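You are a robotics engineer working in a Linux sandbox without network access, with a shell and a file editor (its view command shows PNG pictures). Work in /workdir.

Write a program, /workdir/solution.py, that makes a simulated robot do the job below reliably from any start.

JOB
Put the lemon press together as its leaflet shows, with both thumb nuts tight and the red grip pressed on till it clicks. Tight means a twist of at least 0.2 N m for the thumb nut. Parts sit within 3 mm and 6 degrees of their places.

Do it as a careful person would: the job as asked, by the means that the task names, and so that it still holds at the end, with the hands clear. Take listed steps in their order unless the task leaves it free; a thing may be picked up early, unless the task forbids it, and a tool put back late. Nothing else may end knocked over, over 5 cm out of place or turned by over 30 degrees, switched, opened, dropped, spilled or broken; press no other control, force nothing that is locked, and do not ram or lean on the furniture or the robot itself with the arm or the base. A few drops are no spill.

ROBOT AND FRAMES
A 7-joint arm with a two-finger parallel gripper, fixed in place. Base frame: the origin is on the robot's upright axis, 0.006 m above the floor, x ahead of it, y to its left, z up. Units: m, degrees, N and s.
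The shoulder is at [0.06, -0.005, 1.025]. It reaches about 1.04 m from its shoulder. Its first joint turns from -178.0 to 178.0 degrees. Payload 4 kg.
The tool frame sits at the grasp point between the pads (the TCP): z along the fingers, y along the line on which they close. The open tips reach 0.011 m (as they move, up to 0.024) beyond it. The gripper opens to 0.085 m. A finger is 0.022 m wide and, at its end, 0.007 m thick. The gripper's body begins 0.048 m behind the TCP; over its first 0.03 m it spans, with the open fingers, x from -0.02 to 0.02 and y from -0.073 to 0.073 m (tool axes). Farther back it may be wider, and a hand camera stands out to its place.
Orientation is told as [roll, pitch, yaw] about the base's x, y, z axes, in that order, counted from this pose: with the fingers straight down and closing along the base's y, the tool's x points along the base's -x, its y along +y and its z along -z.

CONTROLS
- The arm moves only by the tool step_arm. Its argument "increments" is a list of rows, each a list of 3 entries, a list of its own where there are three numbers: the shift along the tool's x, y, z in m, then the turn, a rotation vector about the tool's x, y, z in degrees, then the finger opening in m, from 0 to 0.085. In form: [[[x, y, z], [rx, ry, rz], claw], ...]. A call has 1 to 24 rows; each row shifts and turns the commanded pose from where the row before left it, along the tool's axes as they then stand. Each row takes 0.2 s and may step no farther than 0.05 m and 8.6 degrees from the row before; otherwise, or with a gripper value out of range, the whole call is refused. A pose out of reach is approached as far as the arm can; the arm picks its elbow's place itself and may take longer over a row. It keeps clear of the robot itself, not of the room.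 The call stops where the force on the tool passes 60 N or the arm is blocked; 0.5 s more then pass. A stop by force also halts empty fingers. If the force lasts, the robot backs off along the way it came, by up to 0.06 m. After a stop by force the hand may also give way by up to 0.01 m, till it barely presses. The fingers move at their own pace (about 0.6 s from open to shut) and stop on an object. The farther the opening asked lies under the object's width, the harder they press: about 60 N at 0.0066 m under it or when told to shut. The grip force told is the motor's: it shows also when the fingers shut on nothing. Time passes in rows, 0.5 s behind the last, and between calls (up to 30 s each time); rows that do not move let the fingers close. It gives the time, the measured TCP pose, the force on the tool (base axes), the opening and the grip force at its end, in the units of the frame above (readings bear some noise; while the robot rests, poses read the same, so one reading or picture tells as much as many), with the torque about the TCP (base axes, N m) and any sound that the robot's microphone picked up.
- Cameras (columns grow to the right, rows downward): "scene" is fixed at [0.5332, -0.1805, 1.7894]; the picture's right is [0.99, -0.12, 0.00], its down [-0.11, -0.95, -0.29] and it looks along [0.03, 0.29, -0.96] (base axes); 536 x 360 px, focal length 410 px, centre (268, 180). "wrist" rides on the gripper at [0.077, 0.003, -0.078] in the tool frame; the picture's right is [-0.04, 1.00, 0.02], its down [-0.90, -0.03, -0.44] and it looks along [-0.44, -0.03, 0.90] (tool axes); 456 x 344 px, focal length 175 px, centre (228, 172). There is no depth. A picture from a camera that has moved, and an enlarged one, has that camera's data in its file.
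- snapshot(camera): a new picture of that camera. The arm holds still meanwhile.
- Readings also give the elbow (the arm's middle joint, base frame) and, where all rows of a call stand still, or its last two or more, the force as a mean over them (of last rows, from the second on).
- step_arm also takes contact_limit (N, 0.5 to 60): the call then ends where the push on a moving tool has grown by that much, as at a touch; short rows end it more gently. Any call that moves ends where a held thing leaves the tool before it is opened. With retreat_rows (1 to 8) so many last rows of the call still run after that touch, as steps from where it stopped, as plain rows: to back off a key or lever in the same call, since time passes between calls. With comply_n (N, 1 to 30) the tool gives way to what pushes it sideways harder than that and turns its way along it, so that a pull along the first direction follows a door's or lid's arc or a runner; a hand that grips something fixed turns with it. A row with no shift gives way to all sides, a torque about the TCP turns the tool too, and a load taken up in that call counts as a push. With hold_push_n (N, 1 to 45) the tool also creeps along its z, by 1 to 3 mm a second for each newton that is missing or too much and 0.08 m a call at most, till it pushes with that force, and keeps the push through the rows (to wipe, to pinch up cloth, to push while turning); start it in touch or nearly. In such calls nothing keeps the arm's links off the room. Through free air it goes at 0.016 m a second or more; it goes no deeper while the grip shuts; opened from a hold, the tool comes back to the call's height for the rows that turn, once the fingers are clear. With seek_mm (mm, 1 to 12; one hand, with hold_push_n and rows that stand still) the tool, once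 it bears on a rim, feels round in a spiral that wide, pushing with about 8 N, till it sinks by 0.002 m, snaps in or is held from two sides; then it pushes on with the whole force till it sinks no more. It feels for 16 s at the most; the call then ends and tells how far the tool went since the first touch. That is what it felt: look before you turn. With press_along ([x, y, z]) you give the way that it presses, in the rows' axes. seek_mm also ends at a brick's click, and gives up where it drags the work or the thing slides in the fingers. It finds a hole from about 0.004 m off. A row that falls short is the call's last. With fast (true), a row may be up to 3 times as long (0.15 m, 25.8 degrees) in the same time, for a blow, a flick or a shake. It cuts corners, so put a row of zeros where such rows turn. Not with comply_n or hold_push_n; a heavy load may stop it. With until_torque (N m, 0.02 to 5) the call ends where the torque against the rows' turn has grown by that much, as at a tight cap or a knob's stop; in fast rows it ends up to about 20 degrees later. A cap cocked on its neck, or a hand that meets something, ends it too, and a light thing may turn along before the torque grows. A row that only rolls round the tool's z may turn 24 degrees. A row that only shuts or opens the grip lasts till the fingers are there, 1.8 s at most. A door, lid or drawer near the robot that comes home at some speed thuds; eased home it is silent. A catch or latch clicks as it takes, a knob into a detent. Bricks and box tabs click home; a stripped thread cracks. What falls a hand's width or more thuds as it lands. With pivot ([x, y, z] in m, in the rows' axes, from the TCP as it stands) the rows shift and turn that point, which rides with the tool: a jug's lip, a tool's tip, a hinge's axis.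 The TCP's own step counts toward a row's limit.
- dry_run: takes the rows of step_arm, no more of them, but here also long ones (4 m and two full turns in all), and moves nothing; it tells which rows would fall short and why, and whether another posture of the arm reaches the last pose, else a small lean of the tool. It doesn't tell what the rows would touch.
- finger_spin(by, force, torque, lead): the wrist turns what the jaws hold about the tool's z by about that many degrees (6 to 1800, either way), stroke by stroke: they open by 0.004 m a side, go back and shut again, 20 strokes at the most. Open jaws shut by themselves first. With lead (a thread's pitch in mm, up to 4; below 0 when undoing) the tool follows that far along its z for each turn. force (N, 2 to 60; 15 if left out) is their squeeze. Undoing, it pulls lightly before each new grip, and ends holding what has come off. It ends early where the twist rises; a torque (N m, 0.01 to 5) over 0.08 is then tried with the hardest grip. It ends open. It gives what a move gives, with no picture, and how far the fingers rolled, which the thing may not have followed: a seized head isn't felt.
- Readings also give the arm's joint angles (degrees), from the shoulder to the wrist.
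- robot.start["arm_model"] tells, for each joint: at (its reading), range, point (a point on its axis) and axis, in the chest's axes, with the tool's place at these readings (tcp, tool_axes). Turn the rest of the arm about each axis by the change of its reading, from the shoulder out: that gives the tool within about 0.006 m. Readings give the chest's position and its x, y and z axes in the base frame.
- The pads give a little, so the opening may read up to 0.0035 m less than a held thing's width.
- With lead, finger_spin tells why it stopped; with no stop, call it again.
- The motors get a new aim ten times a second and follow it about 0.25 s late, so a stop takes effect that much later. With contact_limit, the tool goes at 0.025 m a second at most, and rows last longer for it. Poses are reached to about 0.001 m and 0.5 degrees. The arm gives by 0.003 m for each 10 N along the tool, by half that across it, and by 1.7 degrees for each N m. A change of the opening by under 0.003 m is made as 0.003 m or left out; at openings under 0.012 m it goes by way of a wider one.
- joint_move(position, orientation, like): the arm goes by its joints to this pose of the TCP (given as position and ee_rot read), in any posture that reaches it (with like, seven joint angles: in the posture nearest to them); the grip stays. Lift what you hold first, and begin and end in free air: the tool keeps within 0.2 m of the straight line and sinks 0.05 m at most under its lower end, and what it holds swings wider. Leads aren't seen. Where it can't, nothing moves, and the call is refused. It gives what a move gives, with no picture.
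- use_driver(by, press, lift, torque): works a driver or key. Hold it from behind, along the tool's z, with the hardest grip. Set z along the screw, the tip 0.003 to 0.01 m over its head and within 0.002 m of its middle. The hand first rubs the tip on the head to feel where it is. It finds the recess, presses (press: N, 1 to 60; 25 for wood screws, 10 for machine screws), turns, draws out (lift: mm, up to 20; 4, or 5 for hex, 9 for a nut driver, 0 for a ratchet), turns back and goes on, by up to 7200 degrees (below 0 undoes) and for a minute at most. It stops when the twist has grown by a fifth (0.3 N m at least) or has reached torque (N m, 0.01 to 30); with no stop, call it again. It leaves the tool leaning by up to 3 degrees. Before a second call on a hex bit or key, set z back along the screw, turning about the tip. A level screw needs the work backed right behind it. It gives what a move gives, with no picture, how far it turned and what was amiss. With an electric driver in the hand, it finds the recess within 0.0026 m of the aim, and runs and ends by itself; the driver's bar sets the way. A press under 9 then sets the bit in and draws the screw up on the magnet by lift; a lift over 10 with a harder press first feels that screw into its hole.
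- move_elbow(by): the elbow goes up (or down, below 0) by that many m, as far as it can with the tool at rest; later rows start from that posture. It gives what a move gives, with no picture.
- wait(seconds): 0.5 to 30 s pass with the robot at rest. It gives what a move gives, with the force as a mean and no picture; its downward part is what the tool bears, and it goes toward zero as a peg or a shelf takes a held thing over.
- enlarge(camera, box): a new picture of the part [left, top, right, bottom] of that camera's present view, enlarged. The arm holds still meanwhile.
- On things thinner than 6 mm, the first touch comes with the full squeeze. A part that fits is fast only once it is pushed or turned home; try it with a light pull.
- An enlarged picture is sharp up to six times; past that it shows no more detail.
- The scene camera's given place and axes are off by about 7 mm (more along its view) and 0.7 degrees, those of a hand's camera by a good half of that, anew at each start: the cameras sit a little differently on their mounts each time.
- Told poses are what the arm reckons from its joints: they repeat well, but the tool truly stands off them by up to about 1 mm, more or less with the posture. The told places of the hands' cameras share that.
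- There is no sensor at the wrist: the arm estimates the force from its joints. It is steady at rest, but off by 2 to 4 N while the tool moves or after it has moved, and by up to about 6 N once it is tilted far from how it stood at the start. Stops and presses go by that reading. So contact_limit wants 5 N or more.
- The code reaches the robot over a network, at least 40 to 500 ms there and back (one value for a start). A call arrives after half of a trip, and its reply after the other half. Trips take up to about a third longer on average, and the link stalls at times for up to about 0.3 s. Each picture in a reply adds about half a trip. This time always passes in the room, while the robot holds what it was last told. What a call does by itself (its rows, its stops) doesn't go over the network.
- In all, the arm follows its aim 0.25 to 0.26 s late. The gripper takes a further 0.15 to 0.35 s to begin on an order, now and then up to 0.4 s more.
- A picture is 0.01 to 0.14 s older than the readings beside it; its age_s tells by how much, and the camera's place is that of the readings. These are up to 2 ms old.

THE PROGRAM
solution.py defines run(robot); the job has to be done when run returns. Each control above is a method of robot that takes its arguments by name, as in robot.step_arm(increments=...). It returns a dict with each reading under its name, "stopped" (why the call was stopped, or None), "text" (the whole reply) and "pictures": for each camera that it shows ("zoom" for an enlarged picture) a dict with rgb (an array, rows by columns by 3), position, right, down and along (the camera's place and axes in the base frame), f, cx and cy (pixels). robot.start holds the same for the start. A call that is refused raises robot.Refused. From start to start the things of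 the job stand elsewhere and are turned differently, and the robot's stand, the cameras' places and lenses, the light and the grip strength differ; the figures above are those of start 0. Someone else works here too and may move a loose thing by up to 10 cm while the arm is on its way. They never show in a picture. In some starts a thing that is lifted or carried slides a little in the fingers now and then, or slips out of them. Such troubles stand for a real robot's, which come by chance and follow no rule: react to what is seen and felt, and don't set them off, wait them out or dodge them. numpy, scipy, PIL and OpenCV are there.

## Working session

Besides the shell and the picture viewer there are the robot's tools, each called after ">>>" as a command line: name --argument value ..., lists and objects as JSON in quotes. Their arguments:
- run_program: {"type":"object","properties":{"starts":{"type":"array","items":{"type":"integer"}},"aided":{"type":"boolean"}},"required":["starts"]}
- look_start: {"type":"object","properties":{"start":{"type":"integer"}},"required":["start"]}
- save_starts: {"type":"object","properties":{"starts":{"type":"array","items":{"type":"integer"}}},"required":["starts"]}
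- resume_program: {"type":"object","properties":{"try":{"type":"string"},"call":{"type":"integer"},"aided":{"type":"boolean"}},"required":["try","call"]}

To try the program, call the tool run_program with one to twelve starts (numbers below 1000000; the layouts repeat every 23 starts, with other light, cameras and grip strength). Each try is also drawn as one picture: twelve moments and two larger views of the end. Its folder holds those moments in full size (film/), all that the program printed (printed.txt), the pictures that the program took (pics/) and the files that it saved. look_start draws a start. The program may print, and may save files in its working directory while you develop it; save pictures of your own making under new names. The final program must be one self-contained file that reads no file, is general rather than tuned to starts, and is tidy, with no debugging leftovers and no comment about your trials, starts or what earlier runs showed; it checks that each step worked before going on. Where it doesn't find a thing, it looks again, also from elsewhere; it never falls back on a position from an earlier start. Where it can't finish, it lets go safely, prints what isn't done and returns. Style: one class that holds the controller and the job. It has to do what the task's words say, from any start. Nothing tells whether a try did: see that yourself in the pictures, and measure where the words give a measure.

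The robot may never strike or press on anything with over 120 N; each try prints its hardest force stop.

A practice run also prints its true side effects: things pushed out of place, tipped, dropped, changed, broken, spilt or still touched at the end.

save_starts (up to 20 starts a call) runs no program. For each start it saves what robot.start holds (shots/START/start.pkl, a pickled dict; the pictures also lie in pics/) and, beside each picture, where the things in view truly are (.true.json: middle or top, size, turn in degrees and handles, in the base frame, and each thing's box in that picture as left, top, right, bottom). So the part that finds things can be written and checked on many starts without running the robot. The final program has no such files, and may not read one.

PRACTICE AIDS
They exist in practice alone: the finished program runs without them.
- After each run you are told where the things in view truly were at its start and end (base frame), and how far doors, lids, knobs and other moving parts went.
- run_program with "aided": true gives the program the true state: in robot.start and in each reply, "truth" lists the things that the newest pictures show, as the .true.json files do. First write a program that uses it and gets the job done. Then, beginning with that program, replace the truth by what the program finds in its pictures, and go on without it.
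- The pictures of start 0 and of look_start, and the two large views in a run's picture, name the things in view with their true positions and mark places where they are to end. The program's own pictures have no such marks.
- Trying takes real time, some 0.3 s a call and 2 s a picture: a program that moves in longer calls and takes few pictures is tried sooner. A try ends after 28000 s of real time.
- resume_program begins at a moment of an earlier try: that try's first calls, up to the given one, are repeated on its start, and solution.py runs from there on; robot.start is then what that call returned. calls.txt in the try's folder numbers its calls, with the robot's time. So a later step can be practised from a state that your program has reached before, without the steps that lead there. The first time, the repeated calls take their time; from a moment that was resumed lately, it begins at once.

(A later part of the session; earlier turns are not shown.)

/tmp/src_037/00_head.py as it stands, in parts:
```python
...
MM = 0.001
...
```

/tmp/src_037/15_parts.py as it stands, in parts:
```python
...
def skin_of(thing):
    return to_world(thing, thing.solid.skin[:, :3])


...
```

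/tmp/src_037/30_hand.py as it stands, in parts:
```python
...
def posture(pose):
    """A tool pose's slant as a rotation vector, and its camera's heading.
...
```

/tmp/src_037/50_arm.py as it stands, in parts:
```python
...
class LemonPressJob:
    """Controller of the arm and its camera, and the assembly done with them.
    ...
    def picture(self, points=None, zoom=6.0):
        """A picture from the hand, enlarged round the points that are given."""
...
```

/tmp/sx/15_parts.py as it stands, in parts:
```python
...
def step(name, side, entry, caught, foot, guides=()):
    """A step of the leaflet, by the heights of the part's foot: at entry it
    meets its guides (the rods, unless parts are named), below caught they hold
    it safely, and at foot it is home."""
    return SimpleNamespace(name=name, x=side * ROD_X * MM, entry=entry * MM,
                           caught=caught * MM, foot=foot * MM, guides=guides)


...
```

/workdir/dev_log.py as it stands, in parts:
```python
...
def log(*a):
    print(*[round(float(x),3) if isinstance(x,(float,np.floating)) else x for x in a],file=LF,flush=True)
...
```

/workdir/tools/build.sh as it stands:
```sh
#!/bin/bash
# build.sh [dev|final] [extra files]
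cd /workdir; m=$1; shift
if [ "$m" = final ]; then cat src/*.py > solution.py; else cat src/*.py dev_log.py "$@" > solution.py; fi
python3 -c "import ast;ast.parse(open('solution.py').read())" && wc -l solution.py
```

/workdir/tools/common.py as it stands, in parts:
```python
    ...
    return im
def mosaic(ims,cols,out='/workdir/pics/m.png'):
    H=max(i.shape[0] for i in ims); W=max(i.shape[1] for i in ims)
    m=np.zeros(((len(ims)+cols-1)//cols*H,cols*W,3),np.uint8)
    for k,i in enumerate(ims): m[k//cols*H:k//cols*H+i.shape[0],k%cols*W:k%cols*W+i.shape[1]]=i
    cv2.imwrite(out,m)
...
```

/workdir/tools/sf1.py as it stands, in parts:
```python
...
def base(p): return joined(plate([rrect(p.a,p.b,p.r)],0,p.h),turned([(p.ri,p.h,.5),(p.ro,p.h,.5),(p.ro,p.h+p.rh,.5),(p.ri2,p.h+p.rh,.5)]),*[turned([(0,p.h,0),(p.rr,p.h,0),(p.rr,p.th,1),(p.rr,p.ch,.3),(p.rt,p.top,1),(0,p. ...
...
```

>>> run_program --starts '[12,13,14,15,16,17,18,19,20,21,22]' --aided false

```text
start 12: the program ran to its end; ended at 1234 s after 1227 calls; force stops 0; side effects: none; picture: runs/037_start12/film.png
truly, at the start (base frame, m): lemon press base middle [0.499, 0.344, 0.833], turned 8.0 degrees; steel beaker middle [0.551, 0.093, 0.779], turned 53.0 degrees; short sleeve middle [0.181, 0.318, 0.783], turned 163.0 degrees; short sleeve middle [0.261, 0.382, 0.783], turned -25.0 degrees; ring bridge middle [0.154, 0.429, 0.766], turned 81.0 degrees; pip strainer middle [0.611, -0.032, 0.766], turned -52.0 degrees; reamer cone middle [0.617, 0.135, 0.772], turned -3.0 degrees; domed plunger middle [0.673, 0.267, 0.811], turned 155.0 degrees; long sleeve middle [0.256, 0.448, 0.793], turned 157.0 degrees; long sleeve middle [0.312, 0.452, 0.793], turned -37.0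 degrees; crossbar middle [0.089, 0.496, 0.767], turned -121.0 degrees; guide bush middle [0.76, 0.279, 0.753], turned 68.0 degrees; thumb nut middle [0.287, 0.711, 0.751], turned 49.0 degrees; thumb nut middle [0.338, 0.548, 0.762], turned 83.0 degrees; palm grip middle [0.692, -0.002, 0.769], turned -46.0 degrees; peg board middle [0.204, 0.485, 0.757], turned -38.0 degrees
truly, at the end (base frame, m): lemon press base middle [0.499, 0.345, 0.833], turned 8.0 degrees; short sleeve middle [0.436, 0.336, 0.788], turned -26.0 degrees; ring bridge middle [0.499, 0.345, 0.82], turned 7.0 degrees; pip strainer middle [0.499, 0.345, 0.83], turned 19.0 degrees; domed plunger middle [0.499, 0.345, 0.884], turned 73.0 degrees; long sleeve middle [0.563, 0.353, 0.863], turned -81.0 degrees; long sleeve middle [0.436, 0.336, 0.863], turned -16.0 degrees; crossbar middle [0.499, 0.345, 0.906], turned -172.0 degrees; guide bush middle [0.499, 0.345, 0.911], turned 15.0 degrees; thumb nut middle [0.563, 0.354, 0.918], turned -81.0 degrees; thumb nut middle [0.436, 0.336, 0.918], turned 36.0 degrees; palm grip middle [0.499, 0.345, 0.946], turned -114.0 degrees
The lemon press is assembled.

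start 13: the program ran to its end; ended at 1403 s after 1250 calls; force stops 0; side effects: none; picture: runs/037_start13/film.png
truly, at the start (base frame, m): lemon press base middle [0.504, 0.25, 0.841], turned -170.0 degrees; steel beaker middle [0.692, 0.043, 0.784], turned -59.0 degrees; short sleeve middle [0.19, 0.367, 0.788], turned 95.0 degrees; short sleeve middle [0.34, 0.383, 0.788], turned 75.0 degrees; ring bridge middle [0.206, 0.451, 0.769], turned -172.0 degrees; pip strainer middle [0.677, -0.043, 0.77], turned -100.0 degrees; reamer cone middle [0.808, -0.096, 0.77], turned -27.0 degrees; domed plunger middle [0.739, 0.162, 0.817], turned 19.0 degrees; long sleeve middle [0.27, 0.331, 0.799], turned -47.0 degrees; long sleeve middle [0.368, 0.458, 0.799], turned 97.0 degrees; crossbar middle [0.174, 0.538, 0.769], turned 47.0 degrees; guide bush middle [0.855, 0.156, 0.757], turned 65.0 degrees; thumb nut middle [0.437, 0.439, 0.767], turned 44.0 degrees; thumb nut middle [0.419, 0.505, 0.767], turned -159.0 degrees; palm grip middle [0.696, -0.135, 0.773], turned -100.0 degrees; peg board middle [0.291, 0.481, 0.761], turned -59.0 degrees
truly, at the end (base frame, m): lemon press base middle [0.504, 0.25, 0.841], turned -171.0 degrees; steel beaker middle [0.505, 0.249, 0.79], turned 164.0 degrees; short sleeve middle [0.438, 0.24, 0.794], turned 150.0 degrees; ring bridge middle [0.505, 0.25, 0.827], turned -171.0 degrees; pip strainer middle [0.505, 0.251, 0.837], turned -106.0 degrees; domed plunger middle [0.506, 0.251, 0.894], turned -32.0 degrees; long sleeve middle [0.438, 0.239, 0.871], turned 7.0 degrees; long sleeve middle [0.57, 0.261, 0.871], turned 47.0 degrees; crossbar middle [0.505, 0.25, 0.916], turned 9.0 degrees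; guide bush middle [0.505, 0.251, 0.921], turned 60.0 degrees; thumb nut middle [0.438, 0.239, 0.929], turned -137.0 degrees; thumb nut middle [0.57, 0.261, 0.929], turned -91.0 degrees; palm grip middle [0.506, 0.251, 0.958], turned -81.0 degrees
reamer cone: it slipped out of the fingers
long sleeve: it slipped out of the fingers
long sleeve: the fingers did not get round it
The lemon press is assembled.

start 14: the program ran to its end; ended at 1290 s after 1158 calls; force stops 0; side effects: none; picture: runs/037_start14/film.png
truly, at the start (base frame, m): lemon press base middle [0.46, 0.271, 0.832], turned 48.0 degrees; steel beaker middle [0.602, 0.036, 0.775], turned 81.0 degrees; short sleeve middle [0.271, 0.297, 0.778], turned 79.0 degrees; short sleeve middle [0.426, 0.412, 0.778], turned -108.0 degrees; ring bridge middle [0.271, 0.398, 0.76], turned -105.0 degrees; pip strainer middle [0.724, -0.008, 0.76], turned 32.0 degrees; reamer cone middle [0.783, 0.05, 0.767], turned 70.0 degrees; domed plunger middle [0.869, 0.148, 0.808], turned 138.0 degrees; long sleeve middle [0.359, 0.413, 0.789], turned -168.0 degrees; long sleeve middle [0.4, 0.46, 0.789], turned -13.0 degrees; crossbar middle [0.197, 0.464, 0.761], turned 45.0 degrees; guide bush middle [0.311, 0.56, 0.758], turned 119.0 degrees; thumb nut middle [0.758, 0.215, 0.756], turned 14.0 degrees; thumb nut middle [0.376, 0.648, 0.744], turned -70.0 degrees; palm grip middle [0.797, -0.095, 0.751], turned -60.0 degrees; draining board middle [0.74, 0.077, 0.742], turned -37.0 degrees
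truly, at the end (base frame, m): lemon press base middle [0.46, 0.271, 0.832], turned 48.0 degrees; steel beaker middle [0.46, 0.271, 0.78], turned -21.0 degrees; short sleeve middle [0.415, 0.221, 0.784], turned -53.0 degrees; short sleeve middle [0.505, 0.321, 0.784], turned 14.0 degrees; ring bridge middle [0.46, 0.271, 0.818], turned -132.0 degrees; pip strainer middle [0.46, 0.27, 0.828], turned 21.0 degrees; domed plunger middle [0.459, 0.271, 0.886], turned 155.0 degrees; long sleeve middle [0.506, 0.321, 0.863], turned 15.0 degrees; long sleeve middle [0.415, 0.221, 0.863], turned 41.0 degrees; crossbar middle [0.46, 0.271, 0.909], turned 48.0 degrees; guide bush middle [0.46, 0.271, 0.914], turned 72.0 degrees; thumb nut middle [0.414, 0.221, 0.922], turned -29.0 degrees; thumb nut middle [0.505, 0.321, 0.922], turned -153.0 degrees; palm grip middle [0.459, 0.271, 0.951], turned 83.0 degrees
reamer cone: so held, it can't be brought to its seat
The lemon press is assembled.

start 15: the program ran to its end; ended at 1172 s after 1064 calls; force stops 0; side effects: none; picture: runs/037_start15/film.png
truly, at the start (base frame, m): lemon press base middle [0.507, 0.33, 0.839], turned 58.0 degrees; steel beaker middle [0.659, 0.061, 0.782], turned 177.0 degrees; short sleeve middle [0.303, 0.289, 0.775], turned 119.0 degrees; short sleeve middle [0.271, 0.358, 0.787], turned 18.0 degrees; ring bridge middle [0.237, 0.487, 0.769], turned -160.0 degrees; pip strainer middle [0.771, 0.001, 0.768], turned 27.0 degrees; reamer cone middle [0.736, 0.128, 0.775], turned 3.0 degrees; domed plunger middle [0.908, 0.186, 0.816], turned -125.0 degrees; long sleeve middle [0.363, 0.432, 0.797], turned -26.0 degrees; long sleeve middle [0.41, 0.485, 0.797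], turned 36.0 degrees; crossbar middle [0.22, 0.557, 0.767], turned -172.0 degrees; guide bush middle [0.78, 0.276, 0.767], turned 96.0 degrees; thumb nut middle [0.466, 0.523, 0.765], turned 153.0 degrees; thumb nut middle [0.439, 0.608, 0.765], turned 32.0 degrees; palm grip middle [0.845, -0.031, 0.771], turned -121.0 degrees; peg board middle [0.322, 0.514, 0.759], turned -48.0 degrees
truly, at the end (base frame, m): lemon press base middle [0.508, 0.33, 0.839], turned 58.0 degrees; short sleeve middle [0.473, 0.273, 0.792], turned -120.0 degrees; ring bridge middle [0.508, 0.331, 0.826], turned 58.0 degrees; pip strainer middle [0.509, 0.331, 0.836], turned 86.0 degrees; domed plunger middle [0.509, 0.33, 0.893], turned -173.0 degrees; long sleeve middle [0.473, 0.274, 0.87], turned 20.0 degrees; crossbar middle [0.508, 0.331, 0.915], turned -122.0 degrees; thumb nut middle [0.472, 0.274, 0.928], turned 12.0 degrees; thumb nut middle [0.543, 0.387, 0.928], turned 124.0 degrees; palm grip middle [0.509, 0.33, 0.957], turned -123.0 degrees
The lemon press is assembled.

start 16: the program ran to its end; ended at 1309 s after 1016 calls; force stops 0; side effects: press cone was dropped, not set down; picture: runs/037_start16/film.png
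truly, at the start (base frame, m): lemon press base middle [0.542, 0.177, 0.833], turned 27.0 degrees; steel beaker middle [0.582, -0.045, 0.776], turned -50.0 degrees; short sleeve middle [0.338, 0.26, 0.78], turned -82.0 degrees; short sleeve middle [0.446, 0.38, 0.78], turned -123.0 degrees; ring bridge middle [0.276, 0.395, 0.762], turned 38.0 degrees; pip strainer middle [0.664, -0.123, 0.762], turned -107.0 degrees; reamer cone middle [0.832, -0.062, 0.769], turned -100.0 degrees; domed plunger middle [0.706, 0.075, 0.81], turned -113.0 degrees; long sleeve middle [0.406, 0.351, 0.791], turned -4.0 degrees; long sleeve middle [0.407, 0.403, 0.791], turned -44.0 degrees; crossbar middle [0.217, 0.433, 0.763], turned -131.0 degrees; guide bush middle [0.858, 0.093, 0.748], turned -33.0 degrees; thumb nut middle [0.332, 0.565, 0.758], turned 160.0 degrees; thumb nut middle [0.469, 0.545, 0.746], turned 73.0 degrees; palm grip middle [0.75, -0.082, 0.765], turned -143.0 degrees; peg board middle [0.319, 0.424, 0.752], turned -42.0 degrees
truly, at the end (base frame, m): lemon press base middle [0.504, 0.187, 0.833], turned 49.0 degrees; short sleeve middle [0.459, 0.136, 0.786], turned 61.0 degrees; ring bridge middle [0.505, 0.188, 0.819], turned 48.0 degrees; pip strainer middle [0.613, 0.051, 0.762], turned -156.0 degrees; reamer cone middle [0.454, 0.298, 0.755], turned 102.0 degrees; domed plunger middle [0.504, 0.188, 0.883], turned -175.0 degrees; long sleeve middle [0.459, 0.137, 0.864], turned -166.0 degrees; long sleeve middle [0.55, 0.238, 0.864], turned 4.0 degrees; crossbar middle [0.505, 0.187, 0.91], turned -132.0 degrees; guide bush middle [0.504, 0.188, 0.915], turned 45.0 degrees; thumb nut middle [0.46, 0.136, 0.923], turned -110.0 degrees; thumb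 nut middle [0.549, 0.238, 0.923], turned -126.0 degrees; palm grip middle [0.504, 0.188, 0.948], turned -48.0 degrees
domed plunger: the press was not in its place
thumb nut: the fingers did not get round it
The lemon press is assembled.

start 17: the program ran to its end; ended at 1260 s after 1120 calls; force stops 0; side effects: none; picture: runs/037_start17/film.png
truly, at the start (base frame, m): lemon press base middle [0.448, -0.114, 0.819], turned -53.0 degrees; steel beaker middle [0.36, -0.412, 0.767], turned -143.0 degrees; short sleeve middle [0.535, 0.069, 0.77], turned 179.0 degrees; short sleeve middle [0.325, 0.195, 0.759], turned 153.0 degrees; ring bridge middle [0.444, 0.168, 0.753], turned 23.0 degrees; pip strainer middle [0.335, -0.5, 0.754], turned 47.0 degrees; reamer cone middle [0.449, -0.535, 0.76], turned 24.0 degrees; domed plunger middle [0.644, -0.499, 0.793], turned 25.0 degrees; long sleeve middle [0.479, 0.054, 0.78], turned 105.0 degrees; long sleeve middle [0.383, 0.078, 0.78], turned 130.0 degrees; crossbar middle [0.419, 0.242, 0.752], turned 172.0 degrees; guide bush middle [0.606, -0.4, 0.752], turned 145.0 degrees; thumb nut middle [0.603, 0.188, 0.749], turned -18.0 degrees; thumb nut middle [0.662, 0.15, 0.741], turned 12.0 degrees; palm grip middle [0.404, -0.45, 0.757], turned 93.0 degrees; lemon press leaflet middle [0.744, -0.125, 0.863], turned -100.0 degrees
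truly, at the end (base frame, m): lemon press base middle [0.448, -0.113, 0.819], turned -53.0 degrees; steel beaker middle [0.448, -0.114, 0.772], turned -32.0 degrees; short sleeve middle [0.41, -0.063, 0.775], turned 111.0 degrees; ring bridge middle [0.448, -0.113, 0.807], turned -53.0 degrees; pip strainer middle [0.448, -0.114, 0.816], turned -52.0 degrees; domed plunger middle [0.448, -0.114, 0.869], turned -42.0 degrees; long sleeve middle [0.411, -0.063, 0.848], turned -128.0 degrees; crossbar middle [0.448, -0.113, 0.891], turned 127.0 degrees; guide bush middle [0.449, -0.114, 0.896], turned -178.0 degrees; thumb nut middle [0.486, -0.164, 0.903], turned 152.0 degrees; thumb nut middle [0.41, -0.063, 0.903], turned 165.0 degrees; palm grip middle [0.448, -0.114, 0.93], turned 25.0 degrees; lemon press leaflet middle [0.744, -0.125, 0.863], turned -100.0 degrees
The lemon press is assembled.

start 18: the program ran to its end; ended at 1155 s after 1000 calls; force stops 0; side effects: none; picture: runs/037_start18/film.png
truly, at the start (base frame, m): lemon press base middle [0.554, 0.24, 0.83], turned -42.0 degrees; steel beaker middle [0.762, 0.078, 0.778], turned -144.0 degrees; short sleeve middle [0.377, 0.387, 0.78], turned -44.0 degrees; short sleeve middle [0.157, 0.405, 0.769], turned 83.0 degrees; ring bridge middle [0.262, 0.424, 0.764], turned 29.0 degrees; pip strainer middle [0.705, -0.19, 0.765], turned -23.0 degrees; reamer cone middle [0.685, -0.058, 0.771], turned -155.0 degrees; domed plunger middle [0.871, 0.049, 0.81], turned -38.0 degrees; long sleeve middle [0.225, 0.361, 0.791], turned -8.0 degrees; long sleeve middle [0.393, 0.42, 0.791], turned 117.0 degrees; crossbar middle [0.23, 0.511, 0.765], turned -179.0 degrees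; guide bush middle [0.814, 0.163, 0.751], turned -152.0 degrees; thumb nut middle [0.464, 0.57, 0.749], turned -92.0 degrees; thumb nut middle [0.44, 0.443, 0.76], turned 58.0 degrees; palm grip middle [0.881, -0.033, 0.768], turned 178.0 degrees; peg board middle [0.321, 0.46, 0.754], turned -62.0 degrees
truly, at the end (base frame, m): lemon press base middle [0.554, 0.241, 0.83], turned -42.0 degrees; short sleeve middle [0.601, 0.198, 0.786], turned -124.0 degrees; ring bridge middle [0.554, 0.24, 0.818], turned -42.0 degrees; pip strainer middle [0.555, 0.24, 0.827], turned 70.0 degrees; domed plunger middle [0.556, 0.241, 0.881], turned -81.0 degrees; long sleeve middle [0.601, 0.198, 0.859], turned 118.0 degrees; crossbar middle [0.555, 0.241, 0.902], turned -42.0 degrees; thumb nut middle [0.507, 0.283, 0.914], turned -162.0 degrees; thumb nut middle [0.601, 0.198, 0.914], turned -4.0 degrees; palm grip middle [0.556, 0.241, 0.941], turned 136.0 degrees
The lemon press is assembled.

start 19: the program ran to its end; ended at 1155 s after 1038 calls; force stops 0; side effects: none; picture: runs/037_start19/film.png
truly, at the start (base frame, m): lemon press base middle [0.548, 0.264, 0.832], turned -99.0 degrees; steel beaker middle [0.748, 0.044, 0.778], turned 24.0 degrees; short sleeve middle [0.193, 0.298, 0.782], turned 122.0 degrees; short sleeve middle [0.343, 0.307, 0.77], turned -53.0 degrees; ring bridge middle [0.196, 0.4, 0.765], turned 46.0 degrees; pip strainer middle [0.733, 0.146, 0.765], turned 69.0 degrees; reamer cone middle [0.664, 0.047, 0.771], turned -154.0 degrees; domed plunger middle [0.868, 0.117, 0.811], turned -56.0 degrees; long sleeve middle [0.297, 0.372, 0.792], turned -123.0 degrees; long sleeve middle [0.351, 0.412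, 0.792], turned -143.0 degrees; crossbar middle [0.149, 0.472, 0.766], turned 29.0 degrees; guide bush middle [0.852, 0.226, 0.751], turned -57.0 degrees; thumb nut middle [0.433, 0.574, 0.749], turned -146.0 degrees; thumb nut middle [0.369, 0.596, 0.749], turned -14.0 degrees; palm grip middle [0.82, 0.008, 0.768], turned -133.0 degrees; peg board middle [0.256, 0.429, 0.755], turned -51.0 degrees
truly, at the end (base frame, m): lemon press base middle [0.548, 0.265, 0.832], turned -99.0 degrees; short sleeve middle [0.538, 0.201, 0.787], turned -97.0 degrees; ring bridge middle [0.548, 0.265, 0.82], turned 81.0 degrees; pip strainer middle [0.548, 0.265, 0.829], turned 74.0 degrees; domed plunger middle [0.547, 0.266, 0.884], turned 50.0 degrees; long sleeve middle [0.538, 0.201, 0.862], turned 164.0 degrees; long sleeve middle [0.558, 0.328, 0.862], turned -35.0 degrees; crossbar middle [0.548, 0.265, 0.906], turned -99.0 degrees; thumb nut middle [0.558, 0.328, 0.918], turned -179.0 degrees; thumb nut middle [0.538, 0.201, 0.918], turned 27.0 degrees; palm grip middle [0.547, 0.266, 0.946], turned -67.0 degrees
domed plunger: it sits askew in the fingers
domed plunger: it is not where it was seen
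The lemon press is assembled.

start 20: the program ran to its end; ended at 1164 s after 1042 calls; force stops 0; side effects: none; picture: runs/037_start20/film.png
truly, at the start (base frame, m): lemon press base middle [0.526, 0.23, 0.837], turned 151.0 degrees; steel beaker middle [0.657, 0.006, 0.784], turned -137.0 degrees; short sleeve middle [0.234, 0.3, 0.776], turned -51.0 degrees; short sleeve middle [0.199, 0.327, 0.776], turned 59.0 degrees; ring bridge middle [0.241, 0.452, 0.771], turned 45.0 degrees; pip strainer middle [0.747, -0.013, 0.771], turned 92.0 degrees; reamer cone middle [0.845, 0.009, 0.777], turned -91.0 degrees; domed plunger middle [0.881, 0.21, 0.804], turned 147.0 degrees; long sleeve middle [0.372, 0.406, 0.797], turned 87.0 degrees; long sleeve middle [0.378, 0.455, 0.797], turned 43.0 degrees; crossbar middle [0.183, 0.482, 0.772], turned 49.0 degrees; guide bush middle [0.807, 0.252, 0.758], turned -145.0 degrees; thumb nut middle [0.356, 0.641, 0.756], turned -77.0 degrees; thumb nut middle [0.311, 0.578, 0.767], turned 157.0 degrees; palm grip middle [0.7, 0.092, 0.774], turned 73.0 degrees; peg board middle [0.292, 0.473, 0.761], turned -34.0 degrees
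truly, at the end (base frame, m): lemon press base middle [0.526, 0.23, 0.837], turned 151.0 degrees; ring bridge middle [0.526, 0.23, 0.824], turned 151.0 degrees; pip strainer middle [0.526, 0.231, 0.833], turned 48.0 degrees; domed plunger middle [0.526, 0.231, 0.887], turned 104.0 degrees; long sleeve middle [0.581, 0.199, 0.866], turned 61.0 degrees; crossbar middle [0.526, 0.231, 0.908], turned 151.0 degrees; guide bush middle [0.526, 0.231, 0.913], turned 157.0 degrees; thumb nut middle [0.471, 0.261, 0.92], turned -138.0 degrees; thumb nut middle [0.58, 0.199, 0.92], turned 110.0 degrees; palm grip middle [0.526, 0.231, 0.947], turned 44.0 degrees
The lemon press is assembled.

start 21: the program ran to its end; ended at 1491 s after 1141 calls; force stops 0; side effects: none; picture: runs/037_start21/film.png
truly, at the start (base frame, m): lemon press base middle [0.421, -0.296, 0.826], turned 25.0 degrees; steel beaker middle [0.343, -0.555, 0.774], turned 153.0 degrees; short sleeve middle [0.332, -0.146, 0.765], turned 98.0 degrees; short sleeve middle [0.491, -0.147, 0.765], turned -116.0 degrees; ring bridge middle [0.421, 0.009, 0.759], turned -7.0 degrees; pip strainer middle [0.349, -0.757, 0.757], turned 92.0 degrees; reamer cone middle [0.434, -0.755, 0.754], turned 96.0 degrees; domed plunger middle [0.553, -0.64, 0.806], turned 115.0 degrees; long sleeve middle [0.477, -0.098, 0.786], turned 179.0 degrees; long sleeve middle [0.504, -0.058, 0.786], turned -134.0 degrees; crossbar middle [0.402, 0.092, 0.76], turned -179.0 degrees; guide bush middle [0.545, -0.535, 0.759], turned 137.0 degrees; thumb nut middle [0.651, -0.017, 0.744], turned -144.0 degrees; thumb nut middle [0.609, -0.084, 0.755], turned 30.0 degrees; palm grip middle [0.416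, -0.599, 0.764], turned 117.0 degrees; draining board middle [0.433, -0.605, 0.743], turned -78.0 degrees
truly, at the end (base frame, m): lemon press base middle [0.421, -0.296, 0.826], turned 25.0 degrees; ring bridge middle [0.421, -0.295, 0.813], turned -155.0 degrees; pip strainer middle [0.422, -0.296, 0.823], turned 61.0 degrees; domed plunger middle [0.423, -0.295, 0.877], turned 169.0 degrees; long sleeve middle [0.363, -0.323, 0.856], turned 84.0 degrees; crossbar middle [0.422, -0.296, 0.899], turned 25.0 degrees; guide bush middle [0.422, -0.295, 0.903], turned 72.0 degrees; thumb nut middle [0.363, -0.323, 0.911], turned -121.0 degrees; thumb nut middle [0.479, -0.269, 0.911], turned 7.0 degrees; palm grip middle [0.423, -0.295, 0.938], turned 172.0 degrees
The lemon press is assembled.

start 22: the program ran to its end; ended at 1688 s after 1295 calls; force stops 0; side effects: none; picture: runs/037_start22/film.png
truly, at the start (base frame, m): lemon press base middle [0.515, 0.16, 0.826], turned 107.0 degrees; steel beaker middle [0.569, -0.03, 0.773], turned 146.0 degrees; short sleeve middle [0.361, 0.297, 0.764], turned -136.0 degrees; short sleeve middle [0.364, 0.392, 0.776], turned 4.0 degrees; ring bridge middle [0.205, 0.392, 0.759], turned 27.0 degrees; pip strainer middle [0.647, -0.101, 0.76], turned -122.0 degrees; reamer cone middle [0.753, -0.072, 0.767], turned -167.0 degrees; domed plunger middle [0.873, 0.053, 0.8], turned -2.0 degrees; long sleeve middle [0.334, 0.338, 0.786], turned 58.0 degrees; long sleeve middle [0.246, 0.279, 0.786], turned -113.0 degrees; crossbar middle [0.156, 0.441, 0.76], turned 52.0 degrees; guide bush middle [0.416, 0.419, 0.757], turned -164.0 degrees; thumb nut middle [0.422, 0.499, 0.743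], turned -55.0 degrees; thumb nut middle [0.758, 0.096, 0.756], turned -178.0 degrees; palm grip middle [0.716, 0.026, 0.763], turned 13.0 degrees; peg board middle [0.269, 0.416, 0.749], turned -55.0 degrees
truly, at the end (base frame, m): lemon press base middle [0.515, 0.16, 0.826], turned 107.0 degrees; short sleeve middle [0.534, 0.099, 0.781], turned 130.0 degrees; ring bridge middle [0.515, 0.161, 0.813], turned 107.0 degrees; pip strainer middle [0.515, 0.161, 0.823], turned -120.0 degrees; domed plunger middle [0.515, 0.159, 0.878], turned 71.0 degrees; long sleeve middle [0.534, 0.098, 0.856], turned 85.0 degrees; crossbar middle [0.515, 0.161, 0.899], turned 107.0 degrees; guide bush middle [0.515, 0.16, 0.904], turned -142.0 degrees; thumb nut middle [0.496, 0.222, 0.912], turned -49.0 degrees; thumb nut middle [0.534, 0.099, 0.912], turned 54.0 degrees; palm grip middle [0.515, 0.159, 0.939], turned 121.0 degrees
crossbar: it slipped out of the fingers
thumb nut: the fingers did not get round it
The lemon press is assembled.
```

```bash
cd /workdir; ls runs/037_start16 runs/037_start16/film; ls runs/037_start16/pics | wc -l; ls runs/037_start16/pics | head -5; head -c 600 runs/037_start16/calls.txt; cat runs/037_start16/printed.txt
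```

```text
runs/037_start16:
calls.txt
film
film.png
pics
printed.txt
solution.py

runs/037_start16/film:
00_0s.png
01_41s.png
02_101s.png
03_163s.png
04_229s.png
05_316s.png
06_439s.png
07_607s.png
08_790s.png
09_977s.png
10_1140s.png
11_1309s.png
968
000_scene.json
000_scene.png
000_wrist.json
000_wrist.png
005_zoom.json
1 2.3 s step_arm
2 10.4 s joint_move
3 11.3 s step_arm
4 11.5 s enlarge
5 11.8 s enlarge
6 14.0 s step_arm
7 14.2 s snapshot
8 16.4 s step_arm
9 16.6 s snapshot
10 18.9 s step_arm
11 19.1 s snapshot
12 21.3 s step_arm
13 21.5 s snapshot
14 23.7 s step_arm
15 23.9 s snapshot
16 27.6 s enlarge
17 27.9 s enlarge
18 31.8 s step_arm
19 32.0 s snapshot
20 32.2 s enlarge
21 32.5 s enlarge
22 34.8 s step_arm
23 34.9 s snapshot
24 35.2 s enlarge
25 35.5 s enlarge
26 37.7 s step_arm
27 38.0 s snapshot
28 38.3 s enlarge
29 38.5 s enlarge
30 40.7 s step_arm
31 40.9 s snapshot
32 41.2 s enlarge
33 41.5 s edomed plunger: the press was not in its place
thumb nut: the fingers did not get round it
The lemon press is assembled.
```

View /workdir/runs/037_start16/film.png

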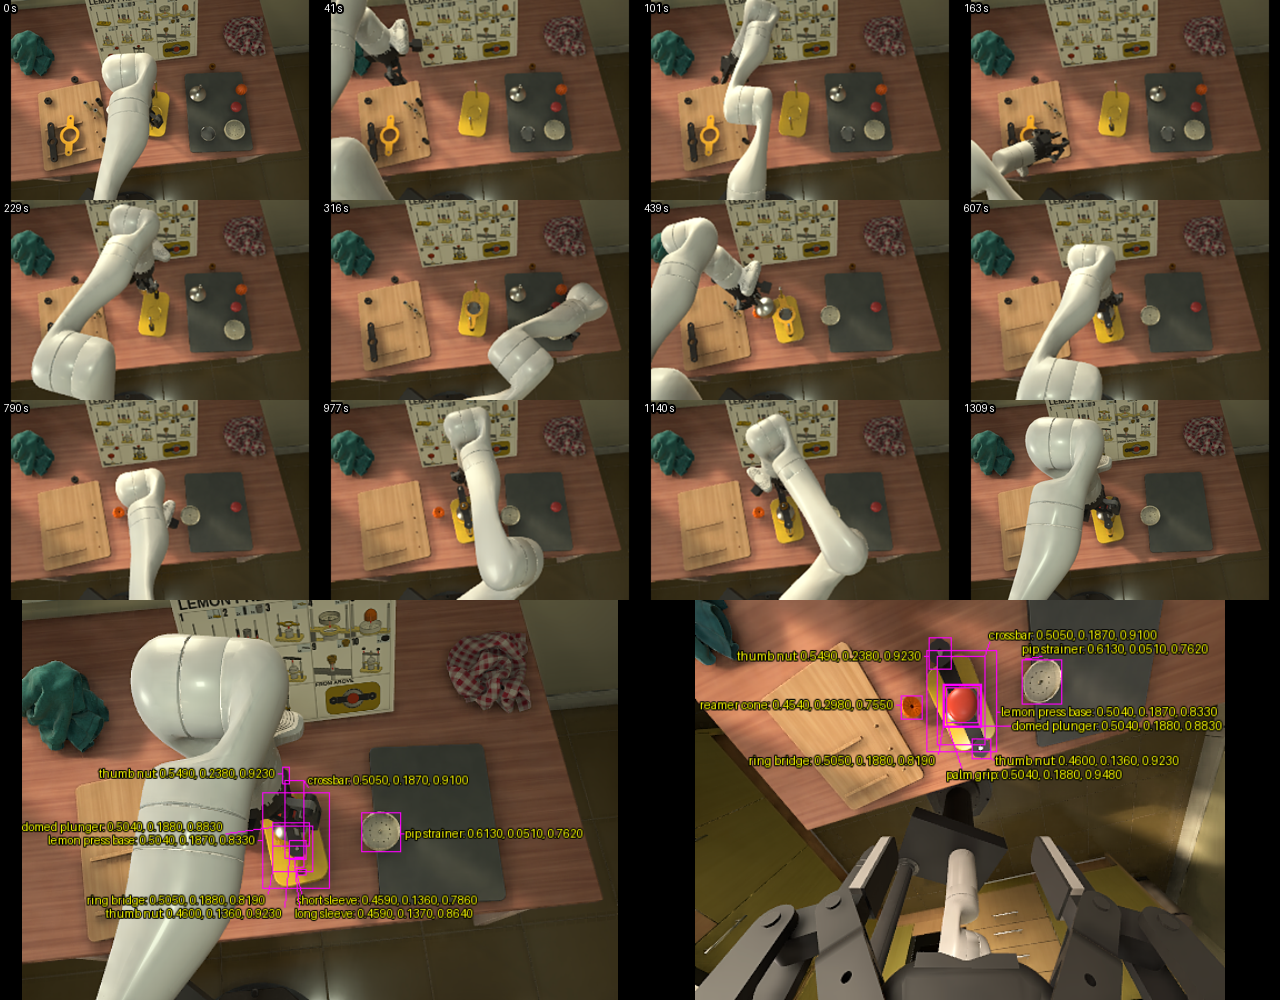

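```bash
cd /workdir && awk '$2>310 && $2<470' runs/037_start16/calls.txt | awk '{printf "%s:%s:%s ", $1,$2,substr($4,1,3)}'; echo; cat runs/037_start16/pics/005_zoom.json; ls runs/037_start16/pics | sed -n 300,310p
```

```text
218:310.2:ste 219:310.4:enl 220:312.2:ste 221:312.4:enl 222:314.7:ste 223:314.9:enl 224:316.0:ste 225:317.9:ste 226:318.1:enl 227:319.5:ste 228:320.6:ste 229:321.9:ste 230:322.1:enl 231:326.8:ste 232:327.0:enl 233:327.2:enl 234:329.3:ste 235:329.5:enl 236:329.8:enl 237:330.2:enl 238:332.1:ste 239:332.2:enl 240:337.5:ste 241:337.7:enl 242:338.9:ste 243:341.6:ste 244:342.5:ste 245:344.2:ste 246:345.5:ste 247:347.3:ste 248:347.4:enl 249:350.2:ste 250:350.4:enl 251:355.5:ste 252:355.7:enl 253:357.5:ste 254:357.7:enl 255:360.6:ste 256:360.8:enl 257:361.9:ste 258:362.8:ste 259:365.7:ste 260:365.9:enl 261:367.3:ste 262:368.4:ste 263:369.7:ste 264:369.9:enl 265:374.1:ste 266:374.3:enl 267:374.6:enl 268:376.5:ste 269:376.7:enl 270:377.0:enl 271:377.4:enl 272:379.4:ste 273:379.6:enl 274:384.2:ste 275:384.4:enl 276:385.5:ste 277:386.4:ste 278:387.4:ste 279:388.4:ste 280:391.8:ste 281:393.3:ste 282:395.1:ste 283:397.2:ste 284:399.2:ste 285:399.3:enl 286:402.8:ste 287:403.0:enl 288:406.4:ste 289:406.6:enl 290:408.4:ste 291:408.6:enl 292:410.9:ste 293:411.1:enl 294:412.1:ste 295:415.9:ste 296:416.1:enl 297:418.0:ste 298:419.1:ste 299:420.4:ste 300:420.6:enl 301:425.6:ste 302:425.8:enl 303:426.1:enl 304:428.1:ste 305:428.3:enl 306:428.6:enl 307:432.1:ste 308:432.3:enl 309:434.4:ste 310:434.6:enl 311:436.6:ste 312:436.8:enl 313:438.8:ste 314:439.0:enl 315:440.8:ste 316:441.0:enl 317:442.9:ste 318:443.1:enl 319:448.8:ste 320:448.9:enl 321:449.2:enl 322:451.3:ste 323:451.5:enl 324:451.8:enl 325:452.2:enl 326:454.0:ste 327:454.2:enl 328:459.0:ste 329:459.1:enl 330:460.4:ste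 331:461.3:ste 332:462.2:ste 333:465.3:ste 334:466.4:ste 335:468.3:ste 
{"position": [0.6266, 0.2278, 1.2615], "right": [0.3761, -0.9263, -0.0261], "down": [-0.8656, -0.3412, -0.3664], "along": [0.3305, 0.1604, -0.9301], "f": 405.2, "cx": 400.4, "cy": 12.0, "age_s": 0.024}268_zoom.png
269_zoom.json
269_zoom.png
271_zoom.json
271_zoom.png
274_zoom.json
274_zoom.png
281_zoom.json
281_zoom.png
283_zoom.json
283_zoom.png
```

```bash
cd /workdir && cat > tools/pp.py <<'E'
# pp.py run call_from call_to [cols scale] : mosaic of a final run's own pictures by call number
import sys,glob,cv2,numpy as np,json
run=glob.glob('/workdir/runs/'+sys.argv[1].replace('_','_start'))[0]; a,b=int(sys.argv[2]),int(sys.argv[3])
cols=int(sys.argv[4]) if len(sys.argv)>4 else 6; sc=float(sys.argv[5]) if len(sys.argv)>5 else .47
calls=[int(l.split()[0]) for l in open(run+'/calls.txt') if l.split()[3] in('enlarge','snapshot')]
fs=sorted([f for f in glob.glob(run+'/pics/*.png') if '/000_' not in f],key=lambda f:int(f.split('/')[-1].split('_')[0]))
assert len(fs)==len(calls),(len(fs),len(calls))
ims=[]
for c,f in zip(calls,fs):
    if a<=c<=b:
        im=cv2.resize(cv2.imread(f),None,fx=sc,fy=sc,interpolation=cv2.INTER_AREA); im=(255*(im/255.)**.75).astype(np.uint8)
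        j=json.load(open(f[:-3]+'json')); s=f"{c} {np.round(np.array(j['position'])*1000).astype(int)}"
        cv2.putText(im,s,(3,12),0,.4,(0,0,0),3); cv2.putText(im,s,(3,12),0,.4,(0,255,255),1); ims.append(im)
H,W=ims[0].shape[:2]; m=np.zeros(((len(ims)+cols-1)//cols*H,cols*W,3),np.uint8)
for k,i in enumerate(ims): i=i[:H,:W]; m[k//cols*H:k//cols*H+i.shape[0],k%cols*W:k%cols*W+i.shape[1]]=i
cv2.imwrite('/workdir/pics/m.png',m)
E
python3 tools/pp.py 037_16 248 312
```

```text
(no output)
```

View /workdir/pics/m.png

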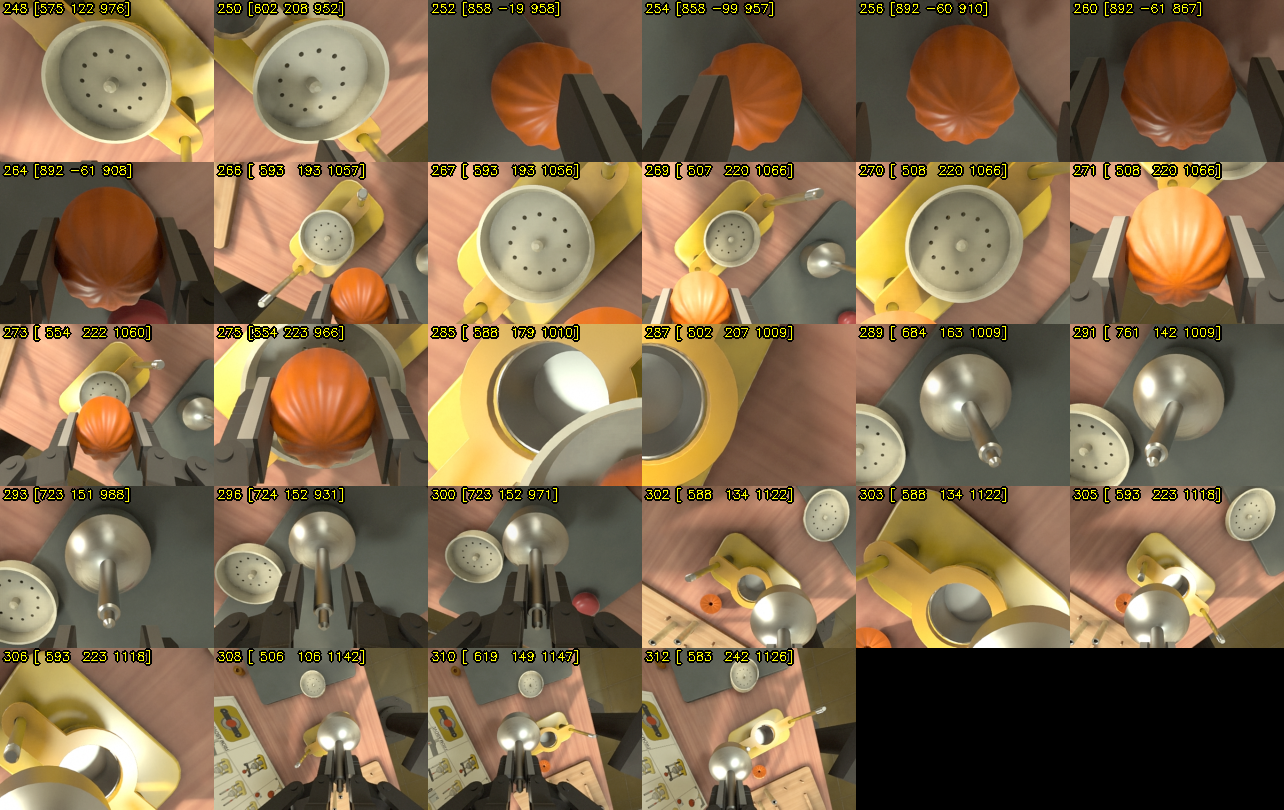

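```bash
cd /workdir && sed -n 70,110p dev_log.py; cat > dev_cone.py <<'E'

_rel=LemonPressJob.draw_off
def _draw_off(self,part):
    if part.name=='reamer cone':
        self.picture(skin_of(self.seated[-1]))
        log('  cone release: tool-vs-strainer',((self.tool-self.seated[-1].pose)[:3,3]/MM).round(1),'cone',((part.pose-self.seated[-1].pose)[:3,3]/MM).round(1),'slant',np.degrees(posture(self.tool)[0]),'scale',self.base.scale,TRUTH.get('pip strainer'),TRUTH.get('reamer cone'))
    _rel(self,part)
    if part.name=='reamer cone':
        self.picture(skin_of(self.seated[-1]))
        log('  after',TRUTH.get('pip strainer'),TRUTH.get('reamer cone'))
LemonPressJob.draw_off=_draw_off
_co=LemonPressJob.carry_out
def _carry(self,step):
    if step.name=='domed plunger': raise TimeoutError('dev stop')
    _co(self,step)
LemonPressJob.carry_out=_carry
E
tools/build.sh dev dev_cone.py; python3 tools/pp.py 037_16 273 285 3 1
```

```text
    STATES[self.robot.n]=dict(aim=self.aim,claw=self.claw,mount=self.mount,table=self.table,spots=self.spots.copy(),lens=dict(self.lens,rgb=None),press=S_(self.press()),loose=S_(self.loose),held=S_([self.held]),aside=self.held and self.held.aside,strayed=S_([self.strayed]),leaflet=self.leaflet and (self.leaflet.pose,self.leaflet.solid.skin),step=STEPS.index(st))
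wrap_method('picture',after=_after_picture)
wrap_method('advance',before=_before_advance)
wrap_method('choose',after=lambda s,w,*a: log('  plan',w.part.name,'cost',w.cost,'pitch',w.pitch,'open',w.opening,'aside',w.aside,f'HOLD{w.part.hold}'*bool(w.part.hold),'lean',lean(w.pose),'r',apart(w.pose,frame(SHOULDER))))
wrap_method('take_stock',after=lambda s,r,*a: [log('  stock',t.name,(middle_of(t)/MM).round(),'lean %.0f merit %.2f'%(lean(t.pose),getattr(t,'merit',-1)),vs_truth(t)) for t in s.loose]+[log('  MISSING',n) for n in KINDS if s.missing(n)])
wrap_method('finds',after=lambda s,r,sp,name,tilts,least,*a: least!=.2 and log('  finds',name,'p%d'%(len(LOG)-1),'least',least,'cpu',int(time.process_time()),*[f'lean {lean(t.pose):.0f} merit {t.merit:.2f} '+vs_truth(t) for t in r]))
wrap_method('insert',before=lambda s,st,seat,drop: log('  insert drop',drop),after=lambda s,r,st,*a: log('  foot',(s.foot()-s.base.pose[2,3])/s.base.scale/MM,'of',st.foot/MM))
wrap_method('sight_nut',after=lambda s,r,nut: log('  nutz %.1f'%((nut.pose[2,3]-s.base.pose[2,3]-.178*s.base.scale)/MM)))
def main(j): j.work()
def resume(j):
    ss=[(pickle.load(open(f'/workdir/runs/{r}/states.pkl','rb'))[n],n) for r,n in RESUME]
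    s,j.robot.n=min(ss,key=lambda s:np.abs(s[0]['aim']-j.tool).sum()); T=lambda k:[make_thing(*t) for t in s[k]]
    j.robot.n+=2
    j.aim,j.claw,j.table,j.spots=s['aim'],s['claw'],s['table'],s['spots']; j.lens=dict(s['lens'],rgb=j.lens['rgb']); j.set_mount(s['mount'])
    if np.abs(j.aim-j.tool).max()>.005: j.aim=j.tool
    j.base,*j.seated=T('press'); j.loose=T('loose'); j.strayed=(T('strayed') or [None])[0]
    if s['held']: j.held=altered(T('held')[0],aside=s['aside'],tilts=(0,))
    if s['leaflet']: j.leaflet=SimpleNamespace(pose=s['leaflet'][0],solid=SimpleNamespace(skin=s['leaflet'][1]),scale=3)
    j.survey=lambda:None; inner=j.carry_out
    j.carry_out=lambda st: inner(st) if STEPS.index(st)>=s['step'] else None
    j.work()
def run(robot):
    spy=Spy(robot)
    resumed=robot.start.get('time',1)>0
    if resumed: spy.start=dict(robot.wait(seconds=.5),pictures=robot.snapshot(camera='wrist')['pictures'])
    j=CUR[0]=LemonPressJob(spy)
    try: resume(j) if resumed and RESUME else main(j)
    except Exception: log(traceback.format_exc()); print(traceback.format_exc()[-500:])
    log('real',time.time()-T0,'cpu',time.process_time())
    pickle.dump(LOG,open('log.pkl','wb')); pickle.dump(STATES,open('states.pkl','wb'))
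RESUME=None
2385 solution.py
```

View /workdir/pics/m.png

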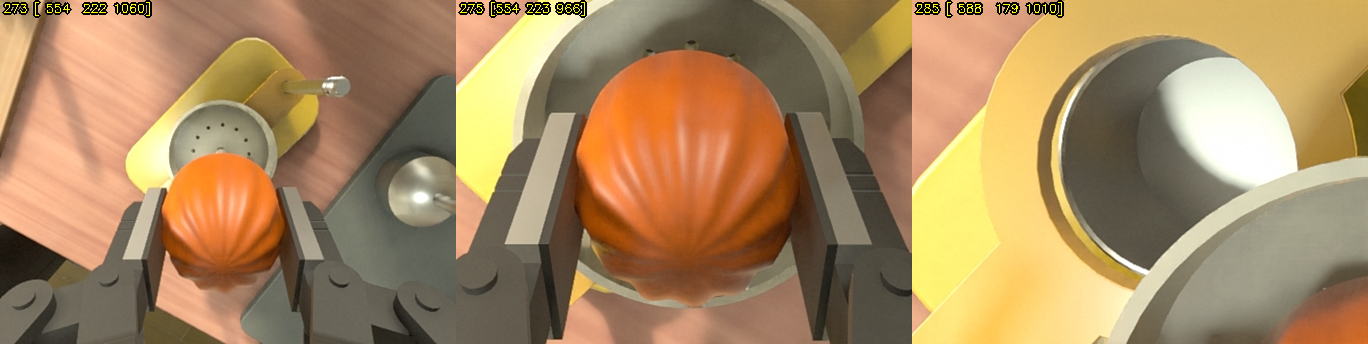

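>>> run_program --starts '[16,39]' --aided true

```text
start 16: the program ran to its end; ended at 412 s after 289 calls; force stops 0; side effects: none; picture: runs/038_start16/film.png
truly, at the start (base frame, m): lemon press base middle [0.542, 0.177, 0.833], turned 27.0 degrees; steel beaker middle [0.582, -0.045, 0.776], turned -50.0 degrees; short sleeve middle [0.338, 0.26, 0.78], turned -82.0 degrees; short sleeve middle [0.446, 0.38, 0.78], turned -123.0 degrees; ring bridge middle [0.276, 0.395, 0.762], turned 38.0 degrees; pip strainer middle [0.664, -0.123, 0.762], turned -107.0 degrees; reamer cone middle [0.832, -0.062, 0.769], turned -100.0 degrees; domed plunger middle [0.706, 0.075, 0.81], turned -113.0 degrees; long sleeve middle [0.406, 0.351, 0.791], turned -4.0 degrees; long sleeve middle [0.407, 0.403, 0.791], turned -44.0 degrees; crossbar middle [0.217, 0.433, 0.763], turned -131.0 degrees; guide bush middle [0.858, 0.093, 0.748], turned -33.0 degrees; thumb nut middle [0.332, 0.565, 0.758], turned 160.0 degrees; thumb nut middle [0.469, 0.545, 0.746], turned 73.0 degrees; palm grip middle [0.75, -0.082, 0.765], turned -143.0 degrees; peg board middle [0.319, 0.424, 0.752], turned -42.0 degrees
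truly, at the end (base frame, m): lemon press base middle [0.542, 0.177, 0.833], turned 27.0 degrees; short sleeve middle [0.482, 0.145, 0.786], turned -23.0 degrees; ring bridge middle [0.542, 0.178, 0.82], turned -153.0 degrees; pip strainer middle [0.541, 0.178, 0.83], turned -21.0 degrees; reamer cone middle [0.542, 0.178, 0.846], turned -89.0 degrees; domed plunger middle [0.706, 0.075, 0.81], turned -113.0 degrees; long sleeve middle [0.406, 0.351, 0.791], turned -4.0 degrees; long sleeve middle [0.407, 0.403, 0.791], turned -44.0 degrees; crossbar middle [0.217, 0.433, 0.763], turned -131.0 degrees; guide bush middle [0.858, 0.093, 0.748], turned -33.0 degrees; thumb nut middle [0.332, 0.565, 0.758], turned 160.0 degrees; thumb nut middle [0.469, 0.545, 0.746], turned 73.0 degrees; palm grip middle [0.75, -0.082, 0.765], turned -143.0 degrees
Stopped, as dev stop. Not done: domed plunger, long sleeve, long sleeve, crossbar, guide bush, thumb nut, thumb nut, palm grip

start 39: the program ran to its end; ended at 409 s after 322 calls; force stops 0; side effects: none; picture: runs/038_start39/film.png
truly, at the start (base frame, m): lemon press base middle [0.542, 0.177, 0.833], turned 27.0 degrees; steel beaker middle [0.582, -0.045, 0.776], turned -50.0 degrees; short sleeve middle [0.338, 0.26, 0.78], turned -82.0 degrees; short sleeve middle [0.446, 0.38, 0.78], turned -123.0 degrees; ring bridge middle [0.276, 0.395, 0.762], turned 38.0 degrees; pip strainer middle [0.663, -0.124, 0.762], turned -107.0 degrees; reamer cone middle [0.832, -0.062, 0.769], turned -100.0 degrees; domed plunger middle [0.706, 0.075, 0.81], turned -114.0 degrees; long sleeve middle [0.406, 0.351, 0.791], turned -4.0 degrees; long sleeve middle [0.407, 0.403, 0.791], turned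 -44.0 degrees; crossbar middle [0.217, 0.433, 0.763], turned -131.0 degrees; guide bush middle [0.858, 0.093, 0.748], turned -33.0 degrees; thumb nut middle [0.332, 0.565, 0.758], turned 160.0 degrees; thumb nut middle [0.469, 0.545, 0.746], turned 73.0 degrees; palm grip middle [0.75, -0.082, 0.765], turned -143.0 degrees; peg board middle [0.319, 0.423, 0.752], turned -42.0 degrees
truly, at the end (base frame, m): lemon press base middle [0.542, 0.177, 0.833], turned 27.0 degrees; steel beaker middle [0.542, 0.177, 0.782], turned -172.0 degrees; short sleeve middle [0.603, 0.207, 0.786], turned -24.0 degrees; short sleeve middle [0.482, 0.145, 0.786], turned -21.0 degrees; ring bridge middle [0.542, 0.176, 0.82], turned 27.0 degrees; pip strainer middle [0.542, 0.177, 0.83], turned 39.0 degrees; reamer cone middle [0.541, 0.176, 0.846], turned -60.0 degrees; domed plunger middle [0.706, 0.075, 0.81], turned -114.0 degrees; long sleeve middle [0.406, 0.351, 0.791], turned -4.0 degrees; long sleeve middle [0.407, 0.403, 0.791], turned -44.0 degrees; crossbar middle [0.217, 0.433, 0.763], turned -131.0 degrees; guide bush middle [0.858, 0.093, 0.748], turned -33.0 degrees; thumb nut middle [0.332, 0.565, 0.758], turned 160.0 degrees; thumb nut middle [0.469, 0.545, 0.746], turned 73.0 degrees; palm grip middle [0.75, -0.082, 0.765], turned -143.0 degrees
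pip strainer: it is not where it was seen
Stopped, as dev stop. Not done: domed plunger, long sleeve, long sleeve, crossbar, guide bush, thumb nut, thumb nut, palm grip
```

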